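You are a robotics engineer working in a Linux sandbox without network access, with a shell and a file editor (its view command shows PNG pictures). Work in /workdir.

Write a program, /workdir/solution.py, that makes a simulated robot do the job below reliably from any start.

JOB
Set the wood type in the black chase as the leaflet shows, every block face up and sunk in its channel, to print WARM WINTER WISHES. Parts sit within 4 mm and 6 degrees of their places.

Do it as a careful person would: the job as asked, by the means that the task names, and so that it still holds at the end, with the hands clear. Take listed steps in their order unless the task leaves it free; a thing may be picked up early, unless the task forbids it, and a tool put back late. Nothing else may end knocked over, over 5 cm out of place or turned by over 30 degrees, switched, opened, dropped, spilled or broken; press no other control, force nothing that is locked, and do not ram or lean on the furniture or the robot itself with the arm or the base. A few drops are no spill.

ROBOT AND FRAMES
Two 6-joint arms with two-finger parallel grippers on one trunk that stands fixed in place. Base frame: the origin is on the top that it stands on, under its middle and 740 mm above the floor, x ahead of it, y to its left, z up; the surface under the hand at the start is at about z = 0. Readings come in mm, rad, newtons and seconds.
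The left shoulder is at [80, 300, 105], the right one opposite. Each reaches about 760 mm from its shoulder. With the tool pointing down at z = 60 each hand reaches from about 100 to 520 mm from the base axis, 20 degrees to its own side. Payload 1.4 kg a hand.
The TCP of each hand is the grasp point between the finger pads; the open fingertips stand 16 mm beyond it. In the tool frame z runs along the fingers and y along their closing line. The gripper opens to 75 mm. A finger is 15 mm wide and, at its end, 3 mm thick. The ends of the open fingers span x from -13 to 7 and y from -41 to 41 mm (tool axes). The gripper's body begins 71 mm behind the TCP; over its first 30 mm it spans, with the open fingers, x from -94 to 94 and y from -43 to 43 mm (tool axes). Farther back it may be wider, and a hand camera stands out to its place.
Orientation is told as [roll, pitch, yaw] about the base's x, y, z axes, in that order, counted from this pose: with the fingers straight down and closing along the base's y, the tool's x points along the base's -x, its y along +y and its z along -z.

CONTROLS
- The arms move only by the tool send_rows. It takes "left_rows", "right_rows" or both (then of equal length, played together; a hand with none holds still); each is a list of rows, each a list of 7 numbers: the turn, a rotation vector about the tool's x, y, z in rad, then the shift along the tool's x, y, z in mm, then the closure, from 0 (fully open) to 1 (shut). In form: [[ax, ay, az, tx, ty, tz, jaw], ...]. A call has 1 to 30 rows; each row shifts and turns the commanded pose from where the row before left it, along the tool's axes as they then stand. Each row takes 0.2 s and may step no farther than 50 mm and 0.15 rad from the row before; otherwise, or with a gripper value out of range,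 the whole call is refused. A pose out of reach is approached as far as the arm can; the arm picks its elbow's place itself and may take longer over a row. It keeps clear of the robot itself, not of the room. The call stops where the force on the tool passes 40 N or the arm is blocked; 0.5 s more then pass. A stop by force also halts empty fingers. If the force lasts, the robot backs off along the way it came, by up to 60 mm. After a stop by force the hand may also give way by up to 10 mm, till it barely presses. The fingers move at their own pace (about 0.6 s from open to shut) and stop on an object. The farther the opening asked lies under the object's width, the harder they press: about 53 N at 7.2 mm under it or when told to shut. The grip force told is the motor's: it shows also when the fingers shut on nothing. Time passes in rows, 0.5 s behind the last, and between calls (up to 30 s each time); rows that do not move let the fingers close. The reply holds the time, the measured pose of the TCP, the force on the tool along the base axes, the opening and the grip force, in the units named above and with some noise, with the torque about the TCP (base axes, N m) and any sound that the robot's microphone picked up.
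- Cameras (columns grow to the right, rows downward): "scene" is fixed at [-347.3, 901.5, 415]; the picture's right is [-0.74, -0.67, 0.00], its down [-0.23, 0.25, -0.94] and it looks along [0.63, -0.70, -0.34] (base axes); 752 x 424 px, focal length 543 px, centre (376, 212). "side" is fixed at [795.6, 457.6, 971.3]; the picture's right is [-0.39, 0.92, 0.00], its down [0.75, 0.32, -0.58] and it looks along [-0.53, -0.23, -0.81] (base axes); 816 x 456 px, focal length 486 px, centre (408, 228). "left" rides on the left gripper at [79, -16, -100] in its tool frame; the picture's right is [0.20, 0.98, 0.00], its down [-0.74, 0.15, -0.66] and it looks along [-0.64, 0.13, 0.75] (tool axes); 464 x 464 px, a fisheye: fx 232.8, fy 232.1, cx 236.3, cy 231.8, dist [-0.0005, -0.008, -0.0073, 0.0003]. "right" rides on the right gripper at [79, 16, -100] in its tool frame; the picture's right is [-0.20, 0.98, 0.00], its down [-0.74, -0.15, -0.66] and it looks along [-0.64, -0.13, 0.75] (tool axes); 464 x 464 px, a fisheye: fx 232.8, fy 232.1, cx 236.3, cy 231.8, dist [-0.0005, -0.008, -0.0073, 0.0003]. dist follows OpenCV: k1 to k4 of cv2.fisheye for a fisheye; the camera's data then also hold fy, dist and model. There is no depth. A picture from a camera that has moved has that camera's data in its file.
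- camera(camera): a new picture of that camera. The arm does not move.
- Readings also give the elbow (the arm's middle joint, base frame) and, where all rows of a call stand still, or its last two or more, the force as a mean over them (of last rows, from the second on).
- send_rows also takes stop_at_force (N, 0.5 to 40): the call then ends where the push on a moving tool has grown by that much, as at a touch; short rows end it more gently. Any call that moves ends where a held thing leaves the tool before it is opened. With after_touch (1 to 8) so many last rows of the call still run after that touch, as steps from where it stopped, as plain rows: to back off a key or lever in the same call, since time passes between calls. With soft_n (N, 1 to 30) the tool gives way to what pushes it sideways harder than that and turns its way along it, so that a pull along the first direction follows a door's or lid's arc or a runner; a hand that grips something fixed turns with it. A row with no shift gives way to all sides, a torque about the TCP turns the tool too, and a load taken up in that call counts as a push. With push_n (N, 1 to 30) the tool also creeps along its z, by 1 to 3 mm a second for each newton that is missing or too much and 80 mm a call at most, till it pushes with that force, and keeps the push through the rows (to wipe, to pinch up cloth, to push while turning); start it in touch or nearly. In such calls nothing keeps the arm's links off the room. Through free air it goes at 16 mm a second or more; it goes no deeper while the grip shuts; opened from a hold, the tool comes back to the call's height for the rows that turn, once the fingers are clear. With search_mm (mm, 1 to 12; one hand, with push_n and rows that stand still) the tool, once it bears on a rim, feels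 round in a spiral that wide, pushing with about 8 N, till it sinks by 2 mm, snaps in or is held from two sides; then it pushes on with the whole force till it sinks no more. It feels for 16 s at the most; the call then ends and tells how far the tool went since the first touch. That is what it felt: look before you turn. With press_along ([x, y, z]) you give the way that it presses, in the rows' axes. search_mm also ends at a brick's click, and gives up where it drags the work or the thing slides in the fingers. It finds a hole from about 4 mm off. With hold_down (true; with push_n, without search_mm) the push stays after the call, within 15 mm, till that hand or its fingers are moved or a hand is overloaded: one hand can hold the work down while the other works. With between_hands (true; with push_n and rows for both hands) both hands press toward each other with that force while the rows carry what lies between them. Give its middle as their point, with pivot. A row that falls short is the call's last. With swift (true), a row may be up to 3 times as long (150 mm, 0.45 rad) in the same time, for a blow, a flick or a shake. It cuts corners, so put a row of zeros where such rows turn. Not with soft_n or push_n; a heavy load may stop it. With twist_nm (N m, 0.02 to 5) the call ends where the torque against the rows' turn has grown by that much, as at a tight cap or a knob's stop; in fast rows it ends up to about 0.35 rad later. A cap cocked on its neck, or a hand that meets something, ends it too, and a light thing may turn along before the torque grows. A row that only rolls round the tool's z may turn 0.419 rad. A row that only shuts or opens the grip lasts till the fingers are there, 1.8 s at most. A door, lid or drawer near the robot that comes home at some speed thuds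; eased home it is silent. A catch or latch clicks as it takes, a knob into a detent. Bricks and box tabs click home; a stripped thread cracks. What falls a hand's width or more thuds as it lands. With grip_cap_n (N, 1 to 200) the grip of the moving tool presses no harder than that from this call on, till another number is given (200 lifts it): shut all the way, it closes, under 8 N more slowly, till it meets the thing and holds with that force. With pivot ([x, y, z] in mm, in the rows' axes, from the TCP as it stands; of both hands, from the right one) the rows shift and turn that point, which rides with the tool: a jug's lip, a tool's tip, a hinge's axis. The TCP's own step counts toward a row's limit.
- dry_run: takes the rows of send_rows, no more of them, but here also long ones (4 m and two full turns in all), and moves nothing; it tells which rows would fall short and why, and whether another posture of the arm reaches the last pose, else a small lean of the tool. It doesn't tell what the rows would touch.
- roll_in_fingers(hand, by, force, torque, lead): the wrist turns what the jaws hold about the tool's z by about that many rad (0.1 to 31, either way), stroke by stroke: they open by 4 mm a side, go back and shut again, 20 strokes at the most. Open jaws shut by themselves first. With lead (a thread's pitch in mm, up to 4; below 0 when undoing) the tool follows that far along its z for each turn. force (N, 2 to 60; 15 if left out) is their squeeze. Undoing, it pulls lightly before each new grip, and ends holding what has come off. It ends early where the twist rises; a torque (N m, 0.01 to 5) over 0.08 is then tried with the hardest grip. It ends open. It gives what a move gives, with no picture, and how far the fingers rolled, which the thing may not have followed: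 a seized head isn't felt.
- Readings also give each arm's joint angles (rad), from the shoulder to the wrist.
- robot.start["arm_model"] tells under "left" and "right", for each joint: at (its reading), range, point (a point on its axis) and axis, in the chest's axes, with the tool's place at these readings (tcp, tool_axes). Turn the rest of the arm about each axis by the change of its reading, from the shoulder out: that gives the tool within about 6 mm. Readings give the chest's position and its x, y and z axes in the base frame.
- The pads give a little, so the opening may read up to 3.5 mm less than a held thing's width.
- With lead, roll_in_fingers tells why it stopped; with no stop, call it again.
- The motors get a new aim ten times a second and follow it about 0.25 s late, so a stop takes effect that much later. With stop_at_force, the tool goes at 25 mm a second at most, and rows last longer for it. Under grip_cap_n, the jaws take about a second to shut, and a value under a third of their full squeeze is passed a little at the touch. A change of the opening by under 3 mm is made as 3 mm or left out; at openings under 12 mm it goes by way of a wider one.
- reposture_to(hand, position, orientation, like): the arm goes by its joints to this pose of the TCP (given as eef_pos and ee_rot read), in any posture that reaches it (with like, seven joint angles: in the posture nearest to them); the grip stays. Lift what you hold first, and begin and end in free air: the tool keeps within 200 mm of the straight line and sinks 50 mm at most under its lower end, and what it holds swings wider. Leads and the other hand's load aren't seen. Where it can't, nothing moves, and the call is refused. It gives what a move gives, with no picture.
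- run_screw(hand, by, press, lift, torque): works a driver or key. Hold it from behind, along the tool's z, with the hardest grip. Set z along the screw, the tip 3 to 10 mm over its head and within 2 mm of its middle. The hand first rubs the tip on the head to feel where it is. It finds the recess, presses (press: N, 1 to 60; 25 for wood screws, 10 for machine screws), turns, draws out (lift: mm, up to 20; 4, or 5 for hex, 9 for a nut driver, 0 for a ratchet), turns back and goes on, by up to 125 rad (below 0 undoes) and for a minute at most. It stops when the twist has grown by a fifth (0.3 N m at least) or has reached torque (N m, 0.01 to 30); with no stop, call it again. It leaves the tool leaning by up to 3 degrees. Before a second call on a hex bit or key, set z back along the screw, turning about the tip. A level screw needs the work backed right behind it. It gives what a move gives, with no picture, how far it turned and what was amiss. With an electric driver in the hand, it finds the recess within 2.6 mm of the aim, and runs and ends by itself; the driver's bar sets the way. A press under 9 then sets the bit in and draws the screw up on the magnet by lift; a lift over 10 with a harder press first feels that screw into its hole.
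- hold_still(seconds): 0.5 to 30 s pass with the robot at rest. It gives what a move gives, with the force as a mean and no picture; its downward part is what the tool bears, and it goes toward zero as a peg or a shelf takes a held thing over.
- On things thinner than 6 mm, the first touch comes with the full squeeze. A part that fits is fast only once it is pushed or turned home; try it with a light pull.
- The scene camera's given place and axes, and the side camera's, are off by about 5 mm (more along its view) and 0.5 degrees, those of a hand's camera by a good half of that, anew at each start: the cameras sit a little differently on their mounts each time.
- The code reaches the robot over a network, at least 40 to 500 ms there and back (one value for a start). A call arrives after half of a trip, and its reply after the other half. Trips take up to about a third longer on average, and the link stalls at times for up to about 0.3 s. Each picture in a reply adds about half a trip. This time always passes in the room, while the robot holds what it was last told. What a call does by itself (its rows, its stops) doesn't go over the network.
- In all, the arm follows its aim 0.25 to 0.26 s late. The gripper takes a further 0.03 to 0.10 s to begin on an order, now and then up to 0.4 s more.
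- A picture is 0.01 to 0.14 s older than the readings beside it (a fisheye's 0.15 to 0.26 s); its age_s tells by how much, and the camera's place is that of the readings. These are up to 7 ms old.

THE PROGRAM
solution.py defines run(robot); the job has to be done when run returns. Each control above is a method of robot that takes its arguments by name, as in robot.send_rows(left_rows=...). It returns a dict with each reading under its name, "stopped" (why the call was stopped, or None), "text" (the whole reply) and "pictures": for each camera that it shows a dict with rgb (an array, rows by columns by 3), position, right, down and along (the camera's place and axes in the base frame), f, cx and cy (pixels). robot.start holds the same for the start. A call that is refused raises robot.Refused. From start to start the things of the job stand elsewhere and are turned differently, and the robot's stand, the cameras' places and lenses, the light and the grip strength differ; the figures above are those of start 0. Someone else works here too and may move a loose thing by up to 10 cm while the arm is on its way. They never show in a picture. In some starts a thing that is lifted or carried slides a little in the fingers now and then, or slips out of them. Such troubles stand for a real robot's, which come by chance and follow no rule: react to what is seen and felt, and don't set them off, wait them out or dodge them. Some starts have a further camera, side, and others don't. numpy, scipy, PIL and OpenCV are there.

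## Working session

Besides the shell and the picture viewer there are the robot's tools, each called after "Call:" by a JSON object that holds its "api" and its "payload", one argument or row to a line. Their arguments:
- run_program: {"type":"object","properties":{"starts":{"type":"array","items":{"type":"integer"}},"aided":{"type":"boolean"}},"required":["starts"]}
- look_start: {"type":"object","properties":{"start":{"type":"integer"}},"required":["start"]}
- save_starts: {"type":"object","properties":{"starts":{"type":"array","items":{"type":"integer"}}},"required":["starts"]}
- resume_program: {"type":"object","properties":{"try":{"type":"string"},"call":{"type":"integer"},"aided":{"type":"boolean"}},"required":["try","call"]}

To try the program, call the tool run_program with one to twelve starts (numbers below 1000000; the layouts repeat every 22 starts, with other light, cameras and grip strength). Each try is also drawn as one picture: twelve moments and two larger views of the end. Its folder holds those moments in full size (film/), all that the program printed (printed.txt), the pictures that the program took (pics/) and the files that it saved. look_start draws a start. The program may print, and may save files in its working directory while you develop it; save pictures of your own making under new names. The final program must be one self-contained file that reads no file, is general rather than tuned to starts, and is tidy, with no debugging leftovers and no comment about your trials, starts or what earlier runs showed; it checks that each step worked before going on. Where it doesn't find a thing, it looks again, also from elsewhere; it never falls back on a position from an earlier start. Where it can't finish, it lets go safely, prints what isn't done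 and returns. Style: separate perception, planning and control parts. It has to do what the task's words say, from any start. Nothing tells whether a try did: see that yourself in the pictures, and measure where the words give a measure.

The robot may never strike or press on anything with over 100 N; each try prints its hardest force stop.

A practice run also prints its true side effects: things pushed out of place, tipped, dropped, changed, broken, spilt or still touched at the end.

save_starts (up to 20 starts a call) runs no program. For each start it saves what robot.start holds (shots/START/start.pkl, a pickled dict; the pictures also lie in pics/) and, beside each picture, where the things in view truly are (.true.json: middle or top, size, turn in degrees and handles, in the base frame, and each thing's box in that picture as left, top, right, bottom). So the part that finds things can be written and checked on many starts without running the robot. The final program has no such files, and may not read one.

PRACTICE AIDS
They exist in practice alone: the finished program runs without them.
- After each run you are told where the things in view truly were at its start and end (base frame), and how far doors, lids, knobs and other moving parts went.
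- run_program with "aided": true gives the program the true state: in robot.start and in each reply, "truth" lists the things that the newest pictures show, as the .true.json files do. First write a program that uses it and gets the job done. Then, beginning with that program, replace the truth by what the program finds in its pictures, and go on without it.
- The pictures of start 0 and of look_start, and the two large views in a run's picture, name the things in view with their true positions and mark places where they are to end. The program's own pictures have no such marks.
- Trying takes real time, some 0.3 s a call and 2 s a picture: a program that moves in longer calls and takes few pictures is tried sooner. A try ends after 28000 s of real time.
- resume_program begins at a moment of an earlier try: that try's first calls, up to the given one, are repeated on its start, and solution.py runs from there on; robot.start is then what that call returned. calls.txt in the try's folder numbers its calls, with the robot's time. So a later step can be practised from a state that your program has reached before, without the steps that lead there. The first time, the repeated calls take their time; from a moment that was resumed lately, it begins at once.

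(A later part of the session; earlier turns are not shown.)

```bash
cd /workdir; cat src/i_plan.py
```

```text
# ======================================================================================
# Planning
# ======================================================================================

CARRY_HEIGHT = 40.0  # of the lowest point of the fingers and of what they hold
GRIP_HEIGHT = 10.5  # of the fingertips over the foot of a held block
ENTRY_TILT = {False: 0.13, True: 0.24}  # with which a letter, or a border, enters its channel
WALLS = (1, -1)
OVERREACH = 4.5  # by which a block is pushed beyond where it has to meet another
FINGER_OUTLINE = np.vstack([spaced(line, 6) for line in (
    ((7.5, 1.5, 16),) + FINGER_BACK, ((-1, 1.5, 16),) + FINGER_HEEL,
    ((7.5, 0, 16), (8, 0, -20)), ((3, 1.5, 16), (-4, 5, -4), (-16, 14, -36)))])


def finger_outline(opening):
    """Points all over the lower parts of both fingers, in the tool's frame."""
    return np.vstack(finger_points(FINGER_OUTLINE, opening))


@dataclass(eq=False)
class Grip:
    """A way to take and hold a block. The poses are the tool's, in the block's frame."""
    approach: np.ndarray  # before the fingers shut; they may have to pull the block straight
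    hold: np.ndarray
    width: float
    span: float  # the opening at which the fingers first touch
    cost: float
    sets: bool  # whether the block can go into a channel like this


def grips_for(sort):
    """The plain grips, then the awkward ones for blocks at the edge of reach or next to furniture."""
    def at_height(pose, opening, height):
        return shift(z=height - sort.half[Z] - carry(pose, finger_outline(opening))[:, Z].min()) @ pose

    plain, awkward = [], []
    for crosswise, flip, offset, tilt in product((0,) if sort.is_border else (0, 1), (0, np.pi),
                                                 (0, 25, -25, 50, -50, 70, -70) if sort.is_border else (0,),
                                                 (0, 0.15, -0.15, 0.33, -0.33, 0.5, -0.5, -0.7)):
        site, tool = turn(Z, flip + crosswise * np.pi / 2) @ shift(offset), turn(Y, np.pi + tilt) @ shift(*-PINCH)
        hold, width = at_height(site @ tool, 0, GRIP_HEIGHT), sort.width if crosswise else sort.depth
        cost = 4 * abs(tilt) + (offset / 40) ** 2 + 0.2 * crosswise
        plain.append(Grip(hold, hold, width, width, cost,
                          not crosswise and abs(tilt) < (0.4 if sort.is_border else 0.2) and abs(offset) < 60))
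        for lean, skew in product((0, 0.17, -0.17, 0.33, -0.33), (0,) if sort.is_border else (0, 0.4, -0.4)):
            span = width / np.cos(skew) + 14 * abs(skew) + 10 * abs(lean)
            approach = at_height(site @ turn(Z, skew) @ turn(X, lean) @ tool, span + 12,
                                 max(3.5, GRIP_HEIGHT - abs(lean) * (span + 12) / 2))
            if lean or skew:
                awkward.append(Grip(approach, hold, width, span, cost + 2 + 9 * abs(lean) + 2 * abs(skew), False))
    return plain, awkward


GRIPS = {sort: grips_for(sort) for sort in SORTS.values()}


@dataclass
class Transfer:
    """One pick and place: into a slot, or onto the table for a new grip."""
    block: Thing
    side: str
    grip: Grip
    goal: np.ndarray  # of the block
    cost: float
    slot: Slot = None
    hold: np.ndarray = None  # as it has turned out, while the block is in the fingers

    @property
    def load(self):
        return None if self.hold is None else (self.block.sort, inv(self.hold))


class Body:
    """The room that an arm takes up."""

    def __init__(self, model):
        self.model = model
        self.hand = np.array(HAND_BALLS, float) * (1, model.chain.side, 1, 1)
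        self.links = {joint: np.array(balls, float) for joint, balls in LINK_BALLS.items()}
        self.posts = np.array(POSTS, float)

    def end_balls(self, load=None, finger=FINGER_BALLS):
        """The hand's balls with the fingers' and those of a load, which is a sort and its pose in the tool's frame."""
        finger = np.array(finger, float)
        fingers = [np.c_[points, finger[:, 3]] for points in finger_points(finger[:, :3], FULL_OPENING * 0.9)]
        if load:
            sort, pose = load
            points = carry(pose, spaced(np.outer((-1, 1), (max(sort.half[X] - 10, 1), 0, 0)), 20))
            fingers.append(np.insert(points, 3, sort.half[Y] + 4, 1))
        return np.vstack([self.hand] + fingers)

    def balls(self, joints, load=None):
        """Centres and radii; those of the upper arm come first, those of the hand last."""
        frames = self.model.chain.frames(joints + self.model.offsets)
        parts = [(frames[joint], balls) for joint, balls in self.links.items()] + [(frames[-1], self.end_balls(load))]
        return (np.concatenate([carry(self.model.base @ frame, balls[:, :3]) for frame, balls in parts], -2),
                np.concatenate([balls[:, 3] for _, balls in parts]))

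    def clearance(self, joints, boxes, others, load=None):
        """Least distance from the boxes, from other balls, from the table, and of the hand from the robot itself."""
        centres, radii = self.balls(joints, load)
        upper, hand = len(self.links[1]), sum(map(len, self.links.values()))
        gaps = [(box_distance(centres[..., 2:, :], *box) - radii[2:]).min(-1) for box in boxes]
        gaps.append((centres[..., hand:hand + len(self.hand), Z] - self.hand[:, 3]).min(-1) - TYPE_HEIGHT)
        gaps.append(ball_gap(centres, radii, others[:, :3], others[:, 3]))
        gaps.append(ball_gap(centres[..., upper:, :], radii[upper:], self.posts[:, :3], self.posts[:, 3]))
        gaps.append(ball_gap(centres[..., hand:, :], radii[hand:], centres[..., :upper, :], radii[:upper]))
        return np.min(gaps, 0)

    def shyness(self, joints):
        """About how far the hand lies beyond where the robot stops it for fear of its own body; negative before that."""
        frames = self.model.chain.frames(joints)
        guard = self.end_balls(finger=FINGER_BALLS + [(8, 25, 16, 0)])
        centres, radii = carry(frames[-1], guard[:, :3]), guard[:, 3] + 4
        radii[:len(self.hand)] += np.where(self.hand[:, X] < 0, 11, -13)
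        gaps = [(box_distance(centres, *box) - radii).min(-1) for box in FOOT_BOXES]
        gaps.append(ball_gap(centres, radii, self.posts[:, :3], self.posts[:, 3]))
        gaps.append(ball_gap(centres, radii, carry(frames[1], self.links[1][:, :3]), self.links[1][:, 3] + 4))
        return -np.min(gaps, 0)


def ball_gap(centres, radii, other_centres, other_radii):
    distances = norm(centres[..., None, :] - other_centres[..., None, :, :], axis=-1)
    return (distances - radii[:, None] - other_radii).min((-1, -2), initial=np.inf)


def strain(joints):
    """Cost of postures: it grows toward the joints' limits and the stretched elbow, and is infinite beyond."""
    low = np.where(np.arange(6) == 2, Chain.BEND + 0.17, Chain.LOW)
    slack = np.nan_to_num(np.minimum(joints - low, Chain.HIGH - joints), nan=-1)
    return np.where(slack.min(-1) > 0.045, (np.clip(1 - slack / 0.35, 0, 1) ** 2).sum(-1), np.inf)


def lowest(tools, load=None):
    """Height of the lowest point of the fingers and the load."""
    points = np.vstack(finger_points([(7.5, 0, 16), (-1, 0, 16)], 50))
    if load:
        points = np.vstack([points, carry(load[1], load[0].corners)])
    return carry(tools, points)[..., Z].min(-1)


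def raised(tools, load=None, height=CARRY_HEIGHT):
    return shift(z=np.maximum(height - lowest(tools, load), 0)) @ tools


class Planner:
    """Postures, routes and grips for one arm at a time, while the other rests."""

    MARGIN = 8.0

    def __init__(self, arms, bench):
        self.arms, self.bench = arms, bench
        self.models = {side: arm.model for side, arm in arms.items()}
        self.bodies = {side: Body(model) for side, model in self.models.items()}
        self.stations = {side: self.upright_postures(side, (85,), (0,)) for side in arms}
        self.lookouts = {side: self.upright_postures(side, (110, 155), (0, 0.4)) for side in arms}
        self.resting = {side: arm.joints for side, arm in arms.items()}  # where each arm waits for the other

    def upright_postures(self, side, heights, leans):
        chain = self.models[side].chain
        azimuth, radius, roll, height, lean = (values.ravel() for values in np.meshgrid(
            np.arange(-1.8, 1.81, 0.2), np.arange(190, 541, 50), np.linspace(-1.8, 1.8, 7), heights, leans))
        tools = (shift(*chain.root[:2]) @ turn(Z, azimuth) @ shift(radius, 0, height) @ turn(Y, np.pi - lean)
                 @ turn(Z, roll) @ shift(Chain.TOOL[0, 3]))
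        joints = chain.joints(tools)
        joints = joints[(strain(joints) < 1.2) & (tools[:, 0, 3] > 20)]
        return joints[self.bodies[side].shyness(joints) < -20]

    def clearance(self, side, joints, load=None, other_rests=True):
        """Least distance from anything; the other arm is taken to be at its rest, or else where it is."""
        other = OTHER[side]
        centres, radii = self.bodies[other].balls(self.resting[other] if other_rests else self.arms[other].joints)
        return self.bodies[side].clearance(joints, self.bench.furniture, np.c_[centres, radii + 20], load)

    def barred(self, side, joints, radius):
        """Whether the hand is near a pose that the robot has refused it."""
        marks = [(0, 0, 0), (-90, 0, -80), (0, 60, -80)]
        points = carry(self.models[side].chain.tool(joints), marks)
        gaps = [norm(points - carry(pose, marks), axis=-1).max(-1) for pose in self.arms[side].barred]
        return np.min(gaps + [np.full(joints.shape[:-1], np.inf)], 0) < radius

    def posture_cost(self, side, tools):
        """Cost of these poses of the tool; infinite where they are out of reach or touch something."""
        joints = self.models[side].joints(tools)
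        cost = strain(joints)
        able = np.isfinite(cost)
        gap, shyness = self.clearance(side, joints[able]), self.bodies[side].shyness(joints[able])
        free = (gap > self.MARGIN / 2) & (shyness < 15) & ~self.barred(side, joints[able], 14)
        cost[able] += np.where(free, np.clip(1 - gap / 25, 0, 1) * 2 + np.maximum(1 + shyness / 20, 0) ** 2 * 4, np.inf)
        return cost

    # ---- Routes ----

    def leg(self, side, start, end, load):
        """The straight way in the joints, lifted where it would sag, or None if something is in the way."""
        model = self.models[side]
        path = np.linspace(start, end, int(np.abs(end - start).max() / 0.05) + 2)
        tools = model.tool(path)
        path = model.joints(raised(tools, load, min(CARRY_HEIGHT, *lowest(tools[[0, -1]], load))))
        if not ((path > Chain.LOW) & (path < Chain.HIGH)).all():
            return None
        gaps = np.stack([self.clearance(side, path, load, False), -self.bodies[side].shyness(path)], 1)
        away = np.abs(path[:, None] - path[[0, -1]]).max(-1)
        needed = np.minimum((gaps[[0, -1]] - 2 + 20 * away[..., None]).min(1), 2 * self.MARGIN)
        barred = self.barred(side, path, np.clip(100 * away.min(1), 0, 30))
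        return path if (gaps >= needed).all() and not barred.any() else None

    def route(self, side, start, end, load=None):
        """Joint angles along a free way, or None."""
        def leg(first, second):
            return self.leg(side, first, second, load)

        direct = leg(start, end)
        if direct is not None:
            return direct
        stations = self.stations[side]
        stations = stations[self.clearance(side, stations, load, False) > 2 * self.MARGIN]
        stations = stations[np.argsort(norm(stations - start, axis=1) + norm(stations - end, axis=1))][:150]
        outward, inward = [], []
        for station in stations:
            first, last = leg(start, station), leg(station, end)
            if first is not None and last is not None:
                return np.vstack([first, last])
            outward += [first] if first is not None else []
            inward += [last] if last is not None else []
        for first, last in sorted(product(outward, inward), key=lambda pair: norm(pair[0][-1] - pair[1][0]))[:100]:
            between = leg(first[-1], last[0])
            if between is not None:
                return np.vstack([first, between, last])
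        return None

    def rests(self, side):
        """Postures in which an arm is out of the other's way, the best first."""
        stations, model = self.stations[side], self.models[side]
        gap = self.bodies[side].clearance(stations, self.bench.furniture, np.empty((0, 4)))
        centres, _ = self.bodies[side].balls(stations)
        inward = (-centres[..., Y] * model.chain.side).max(-1)
        reach = norm(model.tool(stations)[:, :2, 3] - model.chain.root[:2], axis=1)
        cost = np.maximum(inward, -280) / 40 + reach / 100 + 0.5 * np.abs(stations[:, [0, 5]]).sum(1)
        return stations[gap > 22][np.argsort(cost[gap > 22])]

    # ---- Where to look from ----

    def prospects(self, side, points, slant=STEEP):
        """The free lookouts of an arm, and which of the points each shows well."""
        model, lookouts = self.models[side], self.lookouts[side]
        lookouts = lookouts[self.clearance(side, lookouts) > 3 * self.MARGIN]
        cameras = model.camera(lookouts)
        seen = well_seen(cameras, model.lens, model.clear_of_hand(FULL_OPENING), points, slant)
        for camera, row in zip(cameras, seen):
            row[row] = in_sight(camera, points[row], self.bench.furniture)
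        return lookouts, seen

    # ---- Grips and transfers ----

    def opening_for(self, block, grip):
        """How far to open the fingers on their way down to a block, or None if there is no room for them."""
        tool = block.pose @ grip.approach
        boxes = [other.box for other in self.bench.blocks
                 if other is not block and box_distance(tool[:3, 3], *other.box) < 90]
        boxes += [] if self.bench.over_chase(block.pose[:3, 3]) else [self.bench.chase_box]
        for spare in (18, 12, 8):
            points = carry(tool, finger_outline(grip.span + spare))
            if all(box_distance(points, *box).min() > 2 for box in boxes):
                return min(grip.span + spare, FULL_OPENING)
        return None

    def site_costs(self, side, tools):
        """Cost of going down to these poses of the tool and up again."""
        return self.posture_cost(side, np.stack([tools, shift(z=CARRY_HEIGHT) @ tools])).max(0)

    def pick_options(self, block):
        """Cost, side and grip of the best ways to take a block."""
        options = []
        for grips in GRIPS[block.sort]:
            for side in self.models:
                costs = self.site_costs(side, block.pose @ np.array([grip.approach for grip in grips]))
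                costs += [grip.cost + 3 * block.failures[side, grip] for grip in grips]
                for i in np.argsort(costs)[:min(30, np.isfinite(costs).sum())]:
                    opening = self.opening_for(block, grips[i])
                    options += [(costs[i] + (18 + grips[i].span - opening) / 10, side, grips[i])] if opening else []
            if any(cost < 4 for cost, _, _ in options):
                break
        return sorted(options, key=lambda option: option[0])

    def entry_costs(self, side, slot, turned, hold):
        """Cost of entering a slot with the block tilted toward either wall."""
        poses = [[entry_pose(slot, turned, wall, 0, slot.spread, foot, ENTRY_TILT[slot.sort.is_border], 0)
                  for foot in (-4, 15)] for wall in WALLS]
        return self.posture_cost(side, self.bench.chase.pose @ np.array(poses) @ hold).max(1)

    def set_options(self, slot):
        """Cost, side, grip and the block's pose of each way to fill a slot."""
        options = []
        turns = (False, True) if slot.sort.name in EITHER_WAY_UP else (False,)
        for side, grip, turned in product(self.models, GRIPS[slot.sort][0], turns):
            pose = self.bench.chase.pose @ slot.pose() @ turn(Z, np.pi * turned)
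            cost = self.site_costs(side, pose @ grip.hold) if grip.sets else np.inf
            if np.isfinite(cost):
                cost += self.entry_costs(side, slot, turned, grip.hold).min() / 2 + grip.cost
                options += [(cost, side, grip, pose)] if np.isfinite(cost) else []
        return sorted(options, key=lambda option: option[0])

    def free_spots(self, block):
        """Poses on the bare table with room round them for this block and the fingers."""
        bench, sort = self.bench, block.sort
        known = bench.bare | (box_distance(bench.cells, *block.box) < 25)
        poses = (shift(*bench.cells[known, :2].T, TYPE_HEIGHT / 2)[:, None] @ turn(Z, np.radians(np.arange(0, 360, 15))))
        poses = poses.reshape(-1, 4, 4)
        spine = carry(poses, spaced(np.outer((-1, 1), (max(sort.half[X] - 15, 1), 0, 0)), 20))
        boxes = [other.box for other in bench.blocks if other is not block] + [bench.chase_box] + bench.furniture
        room = np.min([box_distance(spine, *box).min(-1) for box in boxes], 0) - sort.half[Y]
        unknown = cKDTree(bench.cells[~known, :2]).query(spine[..., :2])[0].min(-1)
        good = (room > 20) & (unknown > Bench.CELL * 0.7) & (spine[..., X].min(-1) > 60)
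        return poses[good], np.clip(1 - room[good] / 45, 0, 1) * 2

    def regrip(self, block, picks, sets):
        """The best transfer to a spot from which the block can be taken for its slot, or None."""
        spots, crowding = self.free_spots(block)
        crowding = crowding + norm((spots - self.bench.chase.pose)[:, :2, 3], axis=1) / 400
        best = None
        for (pick_cost, side, grip), (set_cost, next_side, next_grip, _) in product(picks, sets):
            base = pick_cost + set_cost + 3 + 0.5 * (side != next_side)
            rough = (strain(self.models[side].joints(spots @ grip.hold)) + crowding
                     + strain(self.models[next_side].joints(spots @ next_grip.hold)))
            order = np.argsort(rough)[:300]
            order = order[base + rough[order] < (best.cost if best else np.inf)]
            if len(order):
                costs = (base + crowding[order] + self.site_costs(side, spots[order] @ grip.hold)
                         + self.site_costs(next_side, spots[order] @ next_grip.hold))
                if costs.min() < (best.cost if best else np.inf):
                    best = Transfer(block, side, grip, spots[order[costs.argmin()]], costs.min())
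        return best

    def aside(self, block, picks):
        """The best transfer of a block to a free spot near it, or None."""
        spots, crowding = self.free_spots(block)
        transfers = []
        for pick_cost, side, grip in picks:
            rough = crowding + norm((spots - block.pose)[:, :2, 3], axis=1) / 200
            order = np.argsort(rough + strain(self.models[side].joints(spots @ grip.hold)))[:300]
            costs = pick_cost + rough[order] + self.site_costs(side, spots[order] @ grip.hold)
            if np.isfinite(costs).any():
                transfers.append(Transfer(block, side, grip, spots[order[costs.argmin()]], costs.min()))
        return min(transfers, key=lambda transfer: transfer.cost, default=None)

    def next_transfer(self, slot):
        """The first transfer of the best way to fill a slot with one of the known blocks, or None."""
        sets, transfers, strays = self.set_options(slot), [], self.bench.strays
        if [block.sort for block in strays] not in ([], [slot.sort]):
            return self.aside(strays[-1], self.pick_options(strays[-1])[:6])
        for block in strays or self.bench.loose:
            if block.sure and block.sort is slot.sort:
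                picks = self.pick_options(block)
                direct = [Transfer(block, side, grip, pose, pick_cost + set_cost, slot)
                          for (pick_cost, side, grip), (set_cost, set_side, set_grip, pose) in product(picks, sets)
                          if side == set_side and grip is set_grip]
                if min((transfer.cost for transfer in direct), default=np.inf) > 4:
                    direct.append(self.regrip(block, best_of_each_side(picks), best_of_each_side(sets)))
                transfers += filter(None, direct)
        return min(transfers, key=lambda transfer: transfer.cost, default=None)


def best_of_each_side(options, count=3):
    return [option for side in OTHER for option in [option for option in options if option[1] == side][:count]]


def entry_pose(slot, turned, wall, across, along, foot, tilt, pitch):
    """A block's pose in the chase's frame on its way into a channel.

    It is tilted toward one wall (+1 or -1, along x) and pitched toward the -y end. Its lowest corner lies so far
    across, toward that wall, from where it is to end, and so high above the chase's top.
    """
    half = slot.sort.half
    return (shift(slot.x + wall * (half[Y] + across), along - half[X], foot) @ turn(X, pitch) @ turn(Y, wall * tilt)
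            @ shift(-wall * half[Y], half[X], half[Z]) @ turn(Z, np.pi * turned - np.pi / 2))


def entry_moves(slot, beside):
    """The ways down to the channel, into it and along it, as across, along, foot, tilt, pitch.

    The free stretch of the channel begins at beside. The block dips its lower edge into the channel, slides to the
    wall and straightens along it, so that it finds its way although the arm is less exact than the channel's play.
    A block that fills its channel first feels for the -y end, or for its neighbour there.
    """
    tilt, start, snug = ENTRY_TILT[slot.sort.is_border], beside + slot.sort.half[X] + 4, slot.packed - OVERREACH
    pitch, along = 0.04 * slot.sort.is_border, snug + 1.5 if slot.closes_line else start
    down = [(-3, start, 22, tilt / 2, pitch)] + [(-3, start, foot, tilt, pitch) for foot in (15, 9, 4.5)]
    if slot.sort.is_border:
        dip = [(-3, start, 0, tilt, pitch), (-3, start, -4, tilt, pitch), (-3, start, -4, tilt, pitch),
               (-3, (start + along) / 2, -4, tilt, pitch), (-3, along, -4, tilt, pitch), (-3, along, -4, tilt, pitch),
               (-3, along, -4, tilt, pitch / 2)]
    else:
        dip = [(-3, (start + along) / 2, 4.5, tilt, 0), (-3, along, 4.5, tilt, 0), (-3, along, 4, tilt, 0),
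               (-3, along, 0, tilt, 0)]
    sink = [(across, along, foot, tilt * part, 0) for across, foot, part in (
        (-3, -3.5, 1), (-3, -3.5, 1), (0, -3.7, 1), (3, -3.7, 1), (3, -3.7, 1), (3, -3.7, 0.6), (3, -3.7, 0.3),
        (3, -4, 0), (2.5, -6, 0), (1.5, -8, 0), (0, -9, 0))]
    ends = [slot.spread] if slot.closes_line else [(along + snug) / 2, snug, snug, slot.packed - 1]
    return down, dip + sink, [(0, end, -9, 0, 0) for end in ends]
```

```bash
cd /workdir; cat src/j_control.py
```

```text
# ======================================================================================
# Control
# ======================================================================================

class Setback(Exception):
    """Something did not go as planned; another try may do it."""


class Blocked(Setback):
    """A move was not begun, as its way is not free."""


FINGERS_DOWN = np.diag([-1.0, 1.0, -1.0])  # the tool's axes when its orientation reads zero


def read_pose(reply, side):
    pose = shift(*reply[f"{side}_eef_pos"])
    pose[:3, :3] = Rotation.from_euler("xyz", reply[f"{side}_ee_rot"]).as_matrix() @ FINGERS_DOWN
    return pose


class Lead:
    """How far each joint's command has to lie ahead of its reading, for sag and friction; learnt from the moves."""

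    FRICTION = np.array([3.5, 13, 8, 9, 8, 7]) * 1e-3
    SCATTER = 0.003

    def __init__(self, chain):
        self.chain = chain
        self.information = np.tile(np.diag(1 / np.square([0.006, 0.01, 0.003, 0.002])), (6, 1, 1))
        self.evidence = self.information[:, 2] * self.FRICTION[:, None]

    def terms(self, joints, pulling):
        twists = self.chain.twists(joints)
        lever = (twists[:3].T + np.cross(twists[3:].T, self.chain.tool(joints)[:3, 3]))[:, Z] / 300
        return np.stack([np.ones(6), lever, pulling, pulling * lever], 1)

    def needed(self, joints, pulling):
        weights = np.linalg.solve(self.information, self.evidence[..., None])[..., 0]
        return (weights * self.terms(joints, pulling)).sum(1)

    def learn(self, command, joints, pulling, moved):
        terms = self.terms(joints, pulling) * moved[:, None] / self.SCATTER
        self.information += terms[:, :, None] * terms[:, None]
        self.evidence += terms * (command - joints)[:, None] / self.SCATTER


class Arm:
    """One arm with its gripper and camera. Joint angles are those that the arm reads, poses are true ones."""

    ROW_SHIFT, ROW_TURN, ROWS_A_CALL = 48.0, 0.145, 30
    LEAST_MOVE = 0.0015  # of a joint
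    GREATEST_MISS = (0.02, 0.045, 0.045, 0.045, 0.045, 0.03)  # that sag and friction account for

    def __init__(self, robot, side):
        self.robot, self.side = robot, side
        self.model = ArmModel(side, robot.start["pictures"][side], read_pose(robot.start, side))
        self.chain = self.model.chain
        self.lead = Lead(self.chain)
        self.closure = 0.0
        self.barred = []  # poses, as read, that the robot has refused
        self.read(robot.start)
        self.command, self.pulling = self.joints.copy(), np.zeros(6)

    def read(self, reply):
        self.joints = self.chain.joints(read_pose(reply, self.side))
        self.opening = reply[f"{self.side}_gripper_width"]

    @property
    def tool(self):
        return self.model.tool(self.joints)

    def look(self):
        return self.model.view(self.robot.camera(camera=self.side)["pictures"][self.side], self.opening)

    def anchor(self):
        """Rows are steps from the pose last commanded: make sure which that is. Only in free air."""
        pose = self.chain.tool(self.command)
        angles = Rotation.from_matrix(pose[:3, :3] @ FINGERS_DOWN).as_euler("xyz")
        try:
            self.read(self.robot.reposture_to(hand=self.side, position=pose[:3, 3].tolist(), orientation=angles.tolist()))
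        except self.robot.Refused:
            self.guess_command()

    def guess_command(self):
        self.pulling = np.zeros(6)
        self.command = self.joints + self.lead.needed(self.joints, self.pulling)

    def rows(self, poses):
        return [[*np.roll(to_step(inv(a) @ b), 3).tolist(), self.closure] for a, b in zip(poses, poses[1:])]

    def still(self, count):
        return [[0.0] * 6 + [self.closure]] * count

    def rehearse(self, poses):
        """Ask the robot whether it would go through these commanded poses."""
        poses = poses[np.unique(np.linspace(0, len(poses) - 1, self.ROWS_A_CALL + 1).round().astype(int))]
        try:
            verdict = self.robot.dry_run(**{f"{self.side}_rows": self.rows(poses)})["text"]
        except self.robot.Refused as refusal:
            raise Blocked("the way is too long") from refusal
        short = re.findall(r"\d+", verdict.split("(")[0]) if "fall short" in verdict else []
        if short and (int(short[0]) > 1 or int(short[-1]) == len(poses) - 1):
            self.barred += [poses[int(row)] for row in short]
            raise Blocked(f"the {self.side} arm would come too near the robot itself")

    def send(self, rows):
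        for first in range(0, len(rows), self.ROWS_A_CALL):
            reply = self.robot.send_rows(**{f"{self.side}_rows": rows[first:first + self.ROWS_A_CALL]})
            self.read(reply)
            if reply["stopped"] or "out of reach" in reply["text"]:
                self.guess_command()
                raise Setback(f"the {self.side} arm stopped short: {reply['stopped'] or 'out of reach'}")

    def follow(self, path, rest=1, touches=False):
        """Lead the joints through these angles, a row or more for each, and rest; whether they got about there."""
        if not np.isfinite(path).all():
            raise Setback(f"the {self.side} arm is too short for that")
        command, pulling, reached, travelled = self.command, self.pulling, self.joints, np.zeros(6)
        poses = [self.chain.tool(command)]
        for joints in path:
            moves = np.abs(joints - reached) > self.LEAST_MOVE
            before, pulling = pulling, np.where(moves, np.sign(joints - reached), pulling)
            travelled = travelled * (pulling == before) + moves * np.abs(joints - reached)
            ahead = np.clip(joints + self.lead.needed(joints, pulling), Chain.LOW + 0.003, Chain.HIGH - 0.003)
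            command, reached = np.where(moves, ahead, command), np.where(moves, joints, reached)
            first, last = poses[-1], self.chain.tool(command)
            step = to_step(inv(first) @ last)
            count = int(max(norm(step[:3]) / self.ROW_SHIFT, norm(step[3:]) / self.ROW_TURN)) + 1
            poses += [blend(first, last, part) for part in np.linspace(0, 1, count + 1)[1:]]
        if not touches:
            self.rehearse(np.array(poses))
        self.command, self.pulling = command, pulling
        self.send(self.rows(poses) + self.still(rest))
        arrived = (np.abs(self.joints - path[-1]) < self.GREATEST_MISS).all()
        if arrived and not touches:
            self.lead.learn(command, self.joints, pulling, travelled > 0.015)
        return arrived

    def travel(self, path):
        """Go along a finely spaced way through free air at a brisk pace, easing in and out."""
        tools = self.chain.tool(path)
        turns = Rotation.from_matrix(tools[:, :3, :3])
        effort = np.maximum(norm(np.diff(tools[:, :3, 3], axis=0), axis=1) / 40,
                            (turns[:-1].inv() * turns[1:]).magnitude() / 0.125)
        effort = np.r_[0, np.cumsum(effort + 1e-9)]
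        count = int(effort[-1]) + 1
        marks = np.unique(np.r_[0.35, np.arange(1, count + 1), count - 0.45, count - 0.12]) * effort[-1] / count
        if not self.follow(np.stack([np.interp(marks, effort, angles) for angles in path.T], 1), rest=2):
            self.anchor()

    def move(self, tools, **how):
        self.follow(self.model.joints(np.array(tools)), **how)

    def glide(self, tool, step=9.0, **how):
        """Go straight to a pose."""
        start = self.tool
        count = int(norm((tool - start)[:3, 3]) / step) + 1
        self.move([blend(start, tool, part) for part in np.r_[np.arange(1, count), count - 0.3, count] / count], **how)

    def settle(self, tool, tolerance, tries=2):
        """Correct what is left of a move; gives the distance that remains, as a vector."""
        goal = aim = self.model.joints(tool)
        for _ in range(tries):
            if norm((self.tool - tool)[:3, 3]) < tolerance:
                break
            aim = aim + 0.4 * (goal - self.joints)
            self.follow([aim], touches=True)
        return (self.tool - tool)[:3, 3]

    def set_opening(self, opening):
        closure = float(np.clip(1 - opening / FULL_OPENING, 0, 1))
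        if closure != self.closure:
            self.closure = closure
            self.send(self.still(2))
```

```bash
cd /workdir; cat src/k_job.py
```

```text
# ======================================================================================
# The job
# ======================================================================================

IN_HAND = (5, 0.8, 4, 0.02, 0.15, 0.02)  # leeway for a held block
SLIPS_IN_HAND = ([(along, 0, 0, 0, 0, 0) for along in (4, -4, 8, -8)] + [(0, 0, down, 0, 0, 0) for down in (-4, -8)]
                 + [(0, 0, -2, 0, angle, 0) for angle in (0.1, -0.1, 0.25, -0.25, 0.5, -0.5)])
EMPTY = 9.0  # fingers that shut farther hold nothing
CROSSWISE = [1, 0, 2, 4, 3, 5]  # reorders these for a block that is held by its ends


class Survey:
    """Moves one arm at a time about the bench, and finds what lies on it."""

    def __init__(self, robot):
        self.arms = {side: Arm(robot, side) for side in OTHER}
        self.models = {side: arm.model for side, arm in self.arms.items()}
        self.views = [arm.model.view(robot.start["pictures"][side], arm.opening) for side, arm in self.arms.items()]
        self.bench = self.planner = self.active = None

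    def begin(self):
        first = self.find_chase()
        self.active = OTHER[first]
        for side in (first, OTHER[first]):
            self.get_to_know(self.call_on(side))
            self.search_with(side, 60)
        self.search()
        self.calibrate()

    def find_chase(self):
        """Swing a hand toward the middle, away from what stands at the sides, and turn it till the chase shows."""
        for arm in self.arms.values():
            arm.anchor()
        for arm in sorted(self.arms.values(), key=lambda arm: abs(arm.joints[0])):
            start = arm.joints
            for swing, roll in ((0.45, 0), (0.8, 0), (0.7, 0.7), (0.6, -0.7), (0.1, 0)):
                goal = np.r_[-swing * arm.chain.side, start[1:5], roll * arm.chain.side]
                with suppress(Blocked):
                    arm.travel(np.linspace(arm.joints, goal, 20))
                found = search_chase(self.keep(arm.look()))
                if found:
                    self.bench = Bench(found)
                    self.calibrate()
                    self.planner = Planner(self.arms, self.bench)
                    return arm.side
        raise Setback("the chase cannot be found")

    def calibrate(self):
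        bench = self.bench
        calibrate(self.models, [bench.chase] + [block for block in bench.blocks if block.sure and block.sightings])
        for view in self.views:
            view.pose = self.models[view.side].camera(view.joints)
        bench.furnish()

    def get_to_know(self, arm):
        """Measure an arm's errors on the chase and on its own fingers, and the leaflet's place."""
        bench, first = self.bench, len(self.views)
        marks = carry(bench.chase.pose, np.stack(np.meshgrid(*[np.linspace(-100, 100, 7)] * 2, 0), -1).reshape(-1, 3))
        lookouts, seen = self.planner.prospects(arm.side, marks, 1.6)
        promise = seen.mean(1) / norm(arm.model.camera(lookouts)[:, :3, 3] - bench.chase.pose[:3, 3], axis=1) ** 0.5
        count = 0
        for _ in range(9):
            lookout = lookouts[(promise / (8 + norm(lookouts - arm.joints, axis=1))).argmax()]
            promise *= np.minimum(norm(lookouts - lookout, axis=1) / 1.6, 1)
            found = self.go_to(arm, lookout) and search_chase(self.keep(arm.look()))
            if found:
                bench.chase.sightings.append(found)
                self.calibrate()
                count += 1
            own = [view for view in self.views if view.side == arm.side]
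            arm.model.fingers = sight_fingers(own, arm.model.told_mount) if count >= 4 else None
            if arm.model.fingers:
                break
        self.calibrate()
        if bench.leaflet is None:
            bench.leaflet = search_leaflet(self.views, bench.chase.pose)
            bench.furnish()
        for view in self.views[first:]:
            bench.study(view)

    def keep(self, view):
        self.views.append(view)
        return view

    def search_with(self, side, least_gain, slant=STEEP):
        """Look with one arm where most is left to be seen, while that is worth it and blocks are missing."""
        lookouts, seen = self.planner.prospects(side, self.bench.cells, slant)
        while self.bench.missing():
            gain = seen @ self.bench.doubt
            if gain.max(initial=0) < least_gain:
                return
            arm = self.call_on(side)
            best = (gain / (3 + norm(lookouts - arm.joints, axis=1))).argmax()
            seen[norm(lookouts - lookouts[best], axis=1) < 0.3] = False
            if self.go_to(arm, lookouts[best]):
                self.bench.study(self.keep(arm.look()))

    def search(self):
        for least_gain, slant in ((10, STEEP), (3, STEEP), (2, 1.15)):
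            for side in (self.active, OTHER[self.active]):
                self.search_with(side, least_gain, slant)

    def search_again(self):
        """Look for what has gone missing: where it may have got to, on the chase, and at last everywhere."""
        bench = self.bench
        self.search()
        for x, y in product((55, -55), (45, -45)):
            if bench.missing():
                for view in self.views_of(carry(bench.chase.pose, [(x + s, y + t, 15) for s in (-60, 60) for t in (-55, 55)]), 1):
                    bench.study_chase(view)
        if bench.missing():
            bench.suspect(bench.chase.pose[:3, 3], np.inf)
            self.search()

    def views_of(self, points, count, sides=None, from_here=False):
        """Pictures of these points, one after another, each from a new place."""
        if from_here:
            yield self.arms[self.active].look()
        for side in sides or (self.active, OTHER[self.active]):
            lookouts, seen = self.planner.prospects(side, points, 1.15)
            rays = self.models[side].camera(lookouts)[:, :3, 3] - points.mean(0)
            costs = norm(rays, axis=1) + norm(rays[:, :2], axis=1) / 2 - 500 * seen.mean(1)
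            costs[seen.mean(1) < 0.5] = np.inf
            for _ in range(count + 4):
                if count == 0 or not np.isfinite(costs).any():
                    break
                arm = self.call_on(side)
                best = (costs + 30 * norm(lookouts - arm.joints, axis=1)).argmin()
                costs[norm(lookouts - lookouts[best], axis=1) < 0.7] = np.inf
                if self.go_to(arm, lookouts[best]):
                    count -= 1
                    yield arm.look()

    def call_on(self, side):
        """Put the other arm to rest, and give this one."""
        if self.active != side:
            self.rest(self.arms[self.active])
            self.active = side
        return self.arms[side]

    def rest(self, arm):
        rests = self.planner.rests(arm.side)
        while len(rests) and not self.go_to(arm, rests[0]):
            rests = rests[norm(rests[:, :3] - rests[0, :3], axis=1) > 0.3]
        self.planner.resting[arm.side] = arm.joints

    def go_to(self, arm, joints, load=None):
        """Travel to a posture; False if there is no free way."""
        for _ in range(4):
            path = self.planner.route(arm.side, arm.joints, joints, load)
            if path is None:
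                break
            with suppress(Blocked):
                arm.travel(path)
                return True
        return False


class Compositor(Survey):
    """Sets the form, block by block, and checks each."""

    TRIES = 12  # transfers for one slot

    def set_form(self):
        for _ in range(3):
            for step in self.bench.steps:
                open_slots = [slot for slot in step if slot.block is None]
                for slot in open_slots:
                    self.fill(slot)
                if open_slots and not step[0].sort.is_border and step[-1].slack > 3:
                    self.justify(step)
            if self.proof():
                return
        raise Setback("the form does not stay as it was set")

    def fill(self, slot):
        tries = 0
        while slot.block is None:
            if tries >= self.TRIES:
                raise Setback(f"the {slot.name} could not be set")
            transfer, tries = self.planner.next_transfer(slot), tries + 1
            try:
                if transfer:
                    self.carry_out(transfer)
                else:
                    self.search_again()
            except Setback as setback:
                print(f"{slot.name}: {setback}; trying again")
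                tries -= 0.75 * isinstance(setback, Blocked)
                self.recover(transfer)

    def carry_out(self, transfer):
        arm = self.call_on(transfer.side)
        if self.locate(arm, transfer.block, transfer.grip):
            self.pick_up(arm, transfer)
            if transfer.slot:
                self.insert(arm, transfer)
                self.inspect(transfer.slot, transfer.block)
            else:
                self.put_down(arm, transfer)

    def recover(self, transfer):
        """After a setback: get the hand clear and empty, with no block dropped."""
        arm = self.arms[self.active]
        if transfer:
            transfer.block.failures[transfer.side, transfer.grip] += 1
        for attempt in range(6):
            try:
                load = transfer and transfer.load
                if not load and arm.closure == 1:
                    arm.set_opening(arm.opening + 12)
                arm.glide(raised(arm.tool, load), touches=True)
                arm.anchor()
                if load and arm.opening < EMPTY:
                    transfer.block.pose, transfer.hold = arm.tool @ load[1], None
                    self.bench.lose(transfer.block)
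                elif load:
                    (self.set_aside if attempt < 4 else self.let_go)(arm, transfer)
                return arm.set_opening(FULL_OPENING)
            except Setback as setback:
                print(f"While clearing the hand: {setback}")
        raise Setback("the hand cannot be cleared")

    def set_aside(self, arm, transfer):
        transfer.block.pose = arm.tool @ inv(transfer.hold)
        aside = self.planner.aside(transfer.block, [(0, arm.side, replace(transfer.grip, hold=transfer.hold))])
        if aside is None:
            raise Setback("there is no free spot for the block")
        transfer.goal = aside.goal
        self.put_down(arm, transfer)

    def let_go(self, arm, transfer):
        """Lower the held block onto whatever is under it."""
        block, bench = transfer.block, self.bench
        outline = carry(arm.tool @ inv(transfer.hold), spaced(block.sort.corners[:4], 8, closed=True)) * (1, 1, 0)
        under = [pose[2, 3] + half[Z] for pose, half in [bench.chase_box] + [other.box for other in bench.blocks if other is not block]
                 if box_distance(outline, pose, half * (1, 1, 9)).min() < 0]
        arm.glide(shift(z=max(under, default=0) - lowest(arm.tool, transfer.load)) @ arm.tool, touches=True)
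        block.pose, transfer.hold = arm.tool @ inv(transfer.hold), None
        self.release(arm, transfer.grip)

    def hover(self, arm, tool, load=None):
        if not self.go_to(arm, arm.model.joints(raised(tool, load)), load):
            raise Blocked("no free way leads there")

    # ---- Taking a block ----

    def locate(self, arm, block, grip):
        """Go over a block and measure it; False if it is not where it was."""
        bench, expected, model = self.bench, block.pose, arm.model
        camera = raised(expected @ grip.approach) @ model.mount
        top = carry(expected, [(0, 0, TYPE_HEIGHT / 2)])
        arm.set_opening(FULL_OPENING)
        view = None
        if not well_seen(camera, model.lens, model.clear_of_hand(FULL_OPENING), top)[0]:
            view = next(self.views_of(top, 1, [arm.side]), None)
        if view is None:
            self.hover(arm, expected @ grip.approach)
            view = arm.look()
        if bench.over_chase(top[0], 8):
            found = sight_loosely(view, block.sort, expected, IN_CHASE, SLIPS_IN_CHASE)
            block.pose = found.pose if found else expected
        else:
            found = sight_block(view, block.sort, expected)
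            found = None if found is None or mistaken(found) else found
            block.pose = levelled(found.pose, found.pose[2, 3]) if found else expected
        if not found:
            bench.lose(block)
        bench.study(view, found and block)
        return found and norm(to_step(inv(expected) @ block.pose) / (8, 8, 8, 0.2, 0.2, 0.12)) < 1

    def take_hold(self, arm, block, grip):
        """Lower the fingers round a block and shut them; gives the tool's pose in the block's frame."""
        planned, opening = block.pose @ grip.approach, self.planner.opening_for(block, grip)
        if opening is None:
            raise Blocked("there is no room for the fingers")
        on_chase = self.bench.over_chase(planned[:3, 3])
        tool = raised(planned, height=CHASE_TOP + 1.5) if on_chase else planned
        if norm((arm.tool - raised(tool))[:3, 3]) > 6:
            self.hover(arm, tool)
        arm.set_opening(opening)
        arm.glide(tool, touches=on_chase)
        miss = arm.settle(tool, 2)
        if norm(miss[:2]) > 4 or lowest(arm.tool) > block.pose[2, 3] + TYPE_HEIGHT / 2 - RELIEF - 4:
            raise Setback("the fingers did not get down beside the block")
        arm.set_opening(0)
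        self.check_hold(arm, grip)
        return grip.hold @ shift(*(inv(planned) @ arm.tool)[:3, 3] * (1, 0, 1))

    def pick_up(self, arm, transfer):
        transfer.hold = self.take_hold(arm, transfer.block, transfer.grip)
        transfer.block.sightings = []
        arm.glide(raised(arm.tool, transfer.load), rest=0)
        self.check_hold(arm, transfer.grip)

    @staticmethod
    def check_hold(arm, grip):
        if not -4.5 < arm.opening - grip.width < 2:
            raise Setback("the block is not in the fingers")

    def bring(self, arm, transfer):
        """Carry the block over its goal and measure how it sits in the fingers; gives the picture, and whether it could."""
        block = transfer.block
        self.hover(arm, transfer.goal @ transfer.hold, transfer.load)
        self.check_hold(arm, transfer.grip)
        view = arm.look()
        tool, axes = arm.model.tool(view.joints), np.s_[:] if transfer.grip.width == block.sort.depth else CROSSWISE
        found = sight_loosely(replace(view, clear=arm.model.clear_of_hand(arm.opening, True)), block.sort,
                              tool @ inv(transfer.hold), np.array(IN_HAND)[axes], np.array(SLIPS_IN_HAND)[:, axes])
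        if found:
            transfer.hold = inv(found.pose) @ tool
        block.pose = tool @ inv(transfer.hold)
        return view, found is not None

    # ---- Putting it down ----

    def put_down(self, arm, transfer):
        block = transfer.block
        view, _ = self.bring(arm, transfer)
        self.bench.study(view, block)
        outline = carry(transfer.goal, spaced(block.sort.corners[:4], 8, closed=True)) + (0, 0, 5)
        if any(box_distance(outline, *other.box).min() < 8 for other in self.bench.blocks if other is not block):
            raise Setback("the spot for the block is taken")
        tool = transfer.goal @ transfer.hold
        arm.glide(shift(z=3) @ tool)
        arm.glide(shift(z=-0.5) @ tool, touches=True)
        block.pose, transfer.hold = levelled(arm.tool @ inv(transfer.hold), TYPE_HEIGHT / 2), None
        self.release(arm, transfer.grip)

    @staticmethod
    def release(arm, grip):
        arm.set_opening(grip.width + 12)
        arm.glide(raised(arm.tool), rest=0, touches=True)
        arm.set_opening(FULL_OPENING)

    def insert(self, arm, transfer):
        bench, slot, block = self.bench, transfer.slot, transfer.block
        turned = (inv(bench.chase.pose) @ transfer.goal)[1, X] > 0
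        for attempt in range(3):
            view, seen = self.bring(arm, transfer)
            if not seen:
                raise Setback("the block in the fingers cannot be made out")
            chase = bench.measure_chase(view, block)
            goal, transfer.goal = transfer.goal, bench.chase.pose @ slot.pose() @ turn(Z, np.pi * turned)
            costs = self.planner.entry_costs(arm.side, slot, turned, transfer.hold)
            if not np.isfinite(costs).any():
                raise Setback("the block cannot be set as it is held")
            if norm((goal - transfer.goal)[:3, 3]) > 10:
                continue
            wall = WALLS[costs.argmin() if attempt != 1 or np.isinf(costs).any() else 1 - costs.argmin()]
            beside = -slot.channel_end
            if slot.before:
                beside = (inv(bench.chase.pose) @ slot.before.block.pose)[1, 3] + slot.before.sort.half[X]
            down, enter, close_up = ([chase @ entry_pose(slot, turned, wall, *move) @ transfer.hold for move in moves]
                                     for moves in entry_moves(slot, beside))
            arm.move(down, touches=slot.before is not None)
            arm.settle(down[-1], 1.6)
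            arm.move(enter, touches=True)
            if (arm.tool - enter[-1])[2, 3] < 3:
                arm.move(close_up, touches=True)
                place = inv(chase) @ arm.tool @ inv(transfer.hold)
                block.pose = bench.chase.pose @ slot.pose(max(place[1, 3], slot.packed)) @ turn(Z, np.pi * turned)
                transfer.hold = None
                return self.release(arm, transfer.grip)
            arm.glide(raised(arm.tool, transfer.load), touches=True)
        raise Setback("the block does not go in")

    # ---- Checking and finishing ----

    def inspect(self, slot, block):
        """Look whether the block sits in its slot; if it does not seem to, look from elsewhere too."""
        bench, seen = self.bench, False
        for view in self.views_of(block.pose[None, :3, 3], 2, from_here=True):
            if bench.measure_in_chase(view, block, bench.measure_chase(view)):
                if slot.holds(inv(bench.chase.pose) @ block.pose):
                    slot.block = block
                    return bench.seat(slot)
                if seen:
                    break
                seen = True
        if not seen:
            bench.lose(block)
        raise Setback("the block does not sit in its place")

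    def justify(self, line):
        """Share out a line's slack: slide its second half to the far end."""
        slot = line[len(line) // 2]
        for _, side, grip in [option for option in self.planner.pick_options(slot.block) if option[2].sets][:3]:
            try:
                arm = self.call_on(side)
                self.hover(arm, slot.block.pose @ grip.approach)
                view = arm.look()
                self.bench.measure_in_chase(view, slot.block, self.bench.measure_chase(view))
                self.bench.seat(slot)
                self.take_hold(arm, slot.block, grip)
                start, along = arm.tool, self.bench.chase.pose[:3, Y]
                pushes = slot.slack + np.array([-2, 0, OVERREACH, OVERREACH, 1])
                arm.move([shift(*along * push) @ start for push in pushes], touches=True)
                self.release(arm, grip)
                for other in line[len(line) // 2:]:
                    self.bench.seat(other, other.packed + other.slack)
                return
            except Setback as setback:
                print(f"Spacing the line: {setback}; trying again")
                self.recover(None)

    def proof(self):
        """Look over the whole form; a block that does not sit right is to be set anew, with the rest of its line."""
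        bench, unproven = self.bench, list(self.bench.slots)
        for slot in bench.slots:
            if slot in unproven:
                line = [other.block.pose[:3, 3] for other in unproven if other.x == slot.x]
                for view in self.views_of(np.array(line[:3]), 3):
                    chase = bench.measure_chase(view)
                    for other in unproven[:]:
                        top = carry(other.block.pose, [(0, 0, TYPE_HEIGHT / 2)])
                        if (well_seen(view.pose, view.lens, view.clear, top, 1.15)[0]
                                and bench.measure_in_chase(view, other.block, chase)
                                and other.holds(inv(bench.chase.pose) @ other.block.pose, 1.7)):
                            bench.seat(other)
                            unproven.remove(other)
                    if slot not in unproven:
                        break
        for slot in bench.slots:
            if slot in unproven or (slot.before and slot.before.block is None):
                slot.block = None
        return not unproven

    def stand_clear(self):
        with suppress(Setback):
            self.rest(self.arms[self.active])


def run(robot):
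    compositor = Compositor(robot)
    try:
        compositor.begin()
        compositor.set_form()
        print("The form is set.")
    except Setback as setback:
        slots = compositor.bench.slots if compositor.bench else []
        print(f"Not done: {setback}. Still open: {', '.join(slot.name for slot in slots if not slot.block) or 'all'}.")
    if compositor.planner:
        compositor.stand_clear()
```

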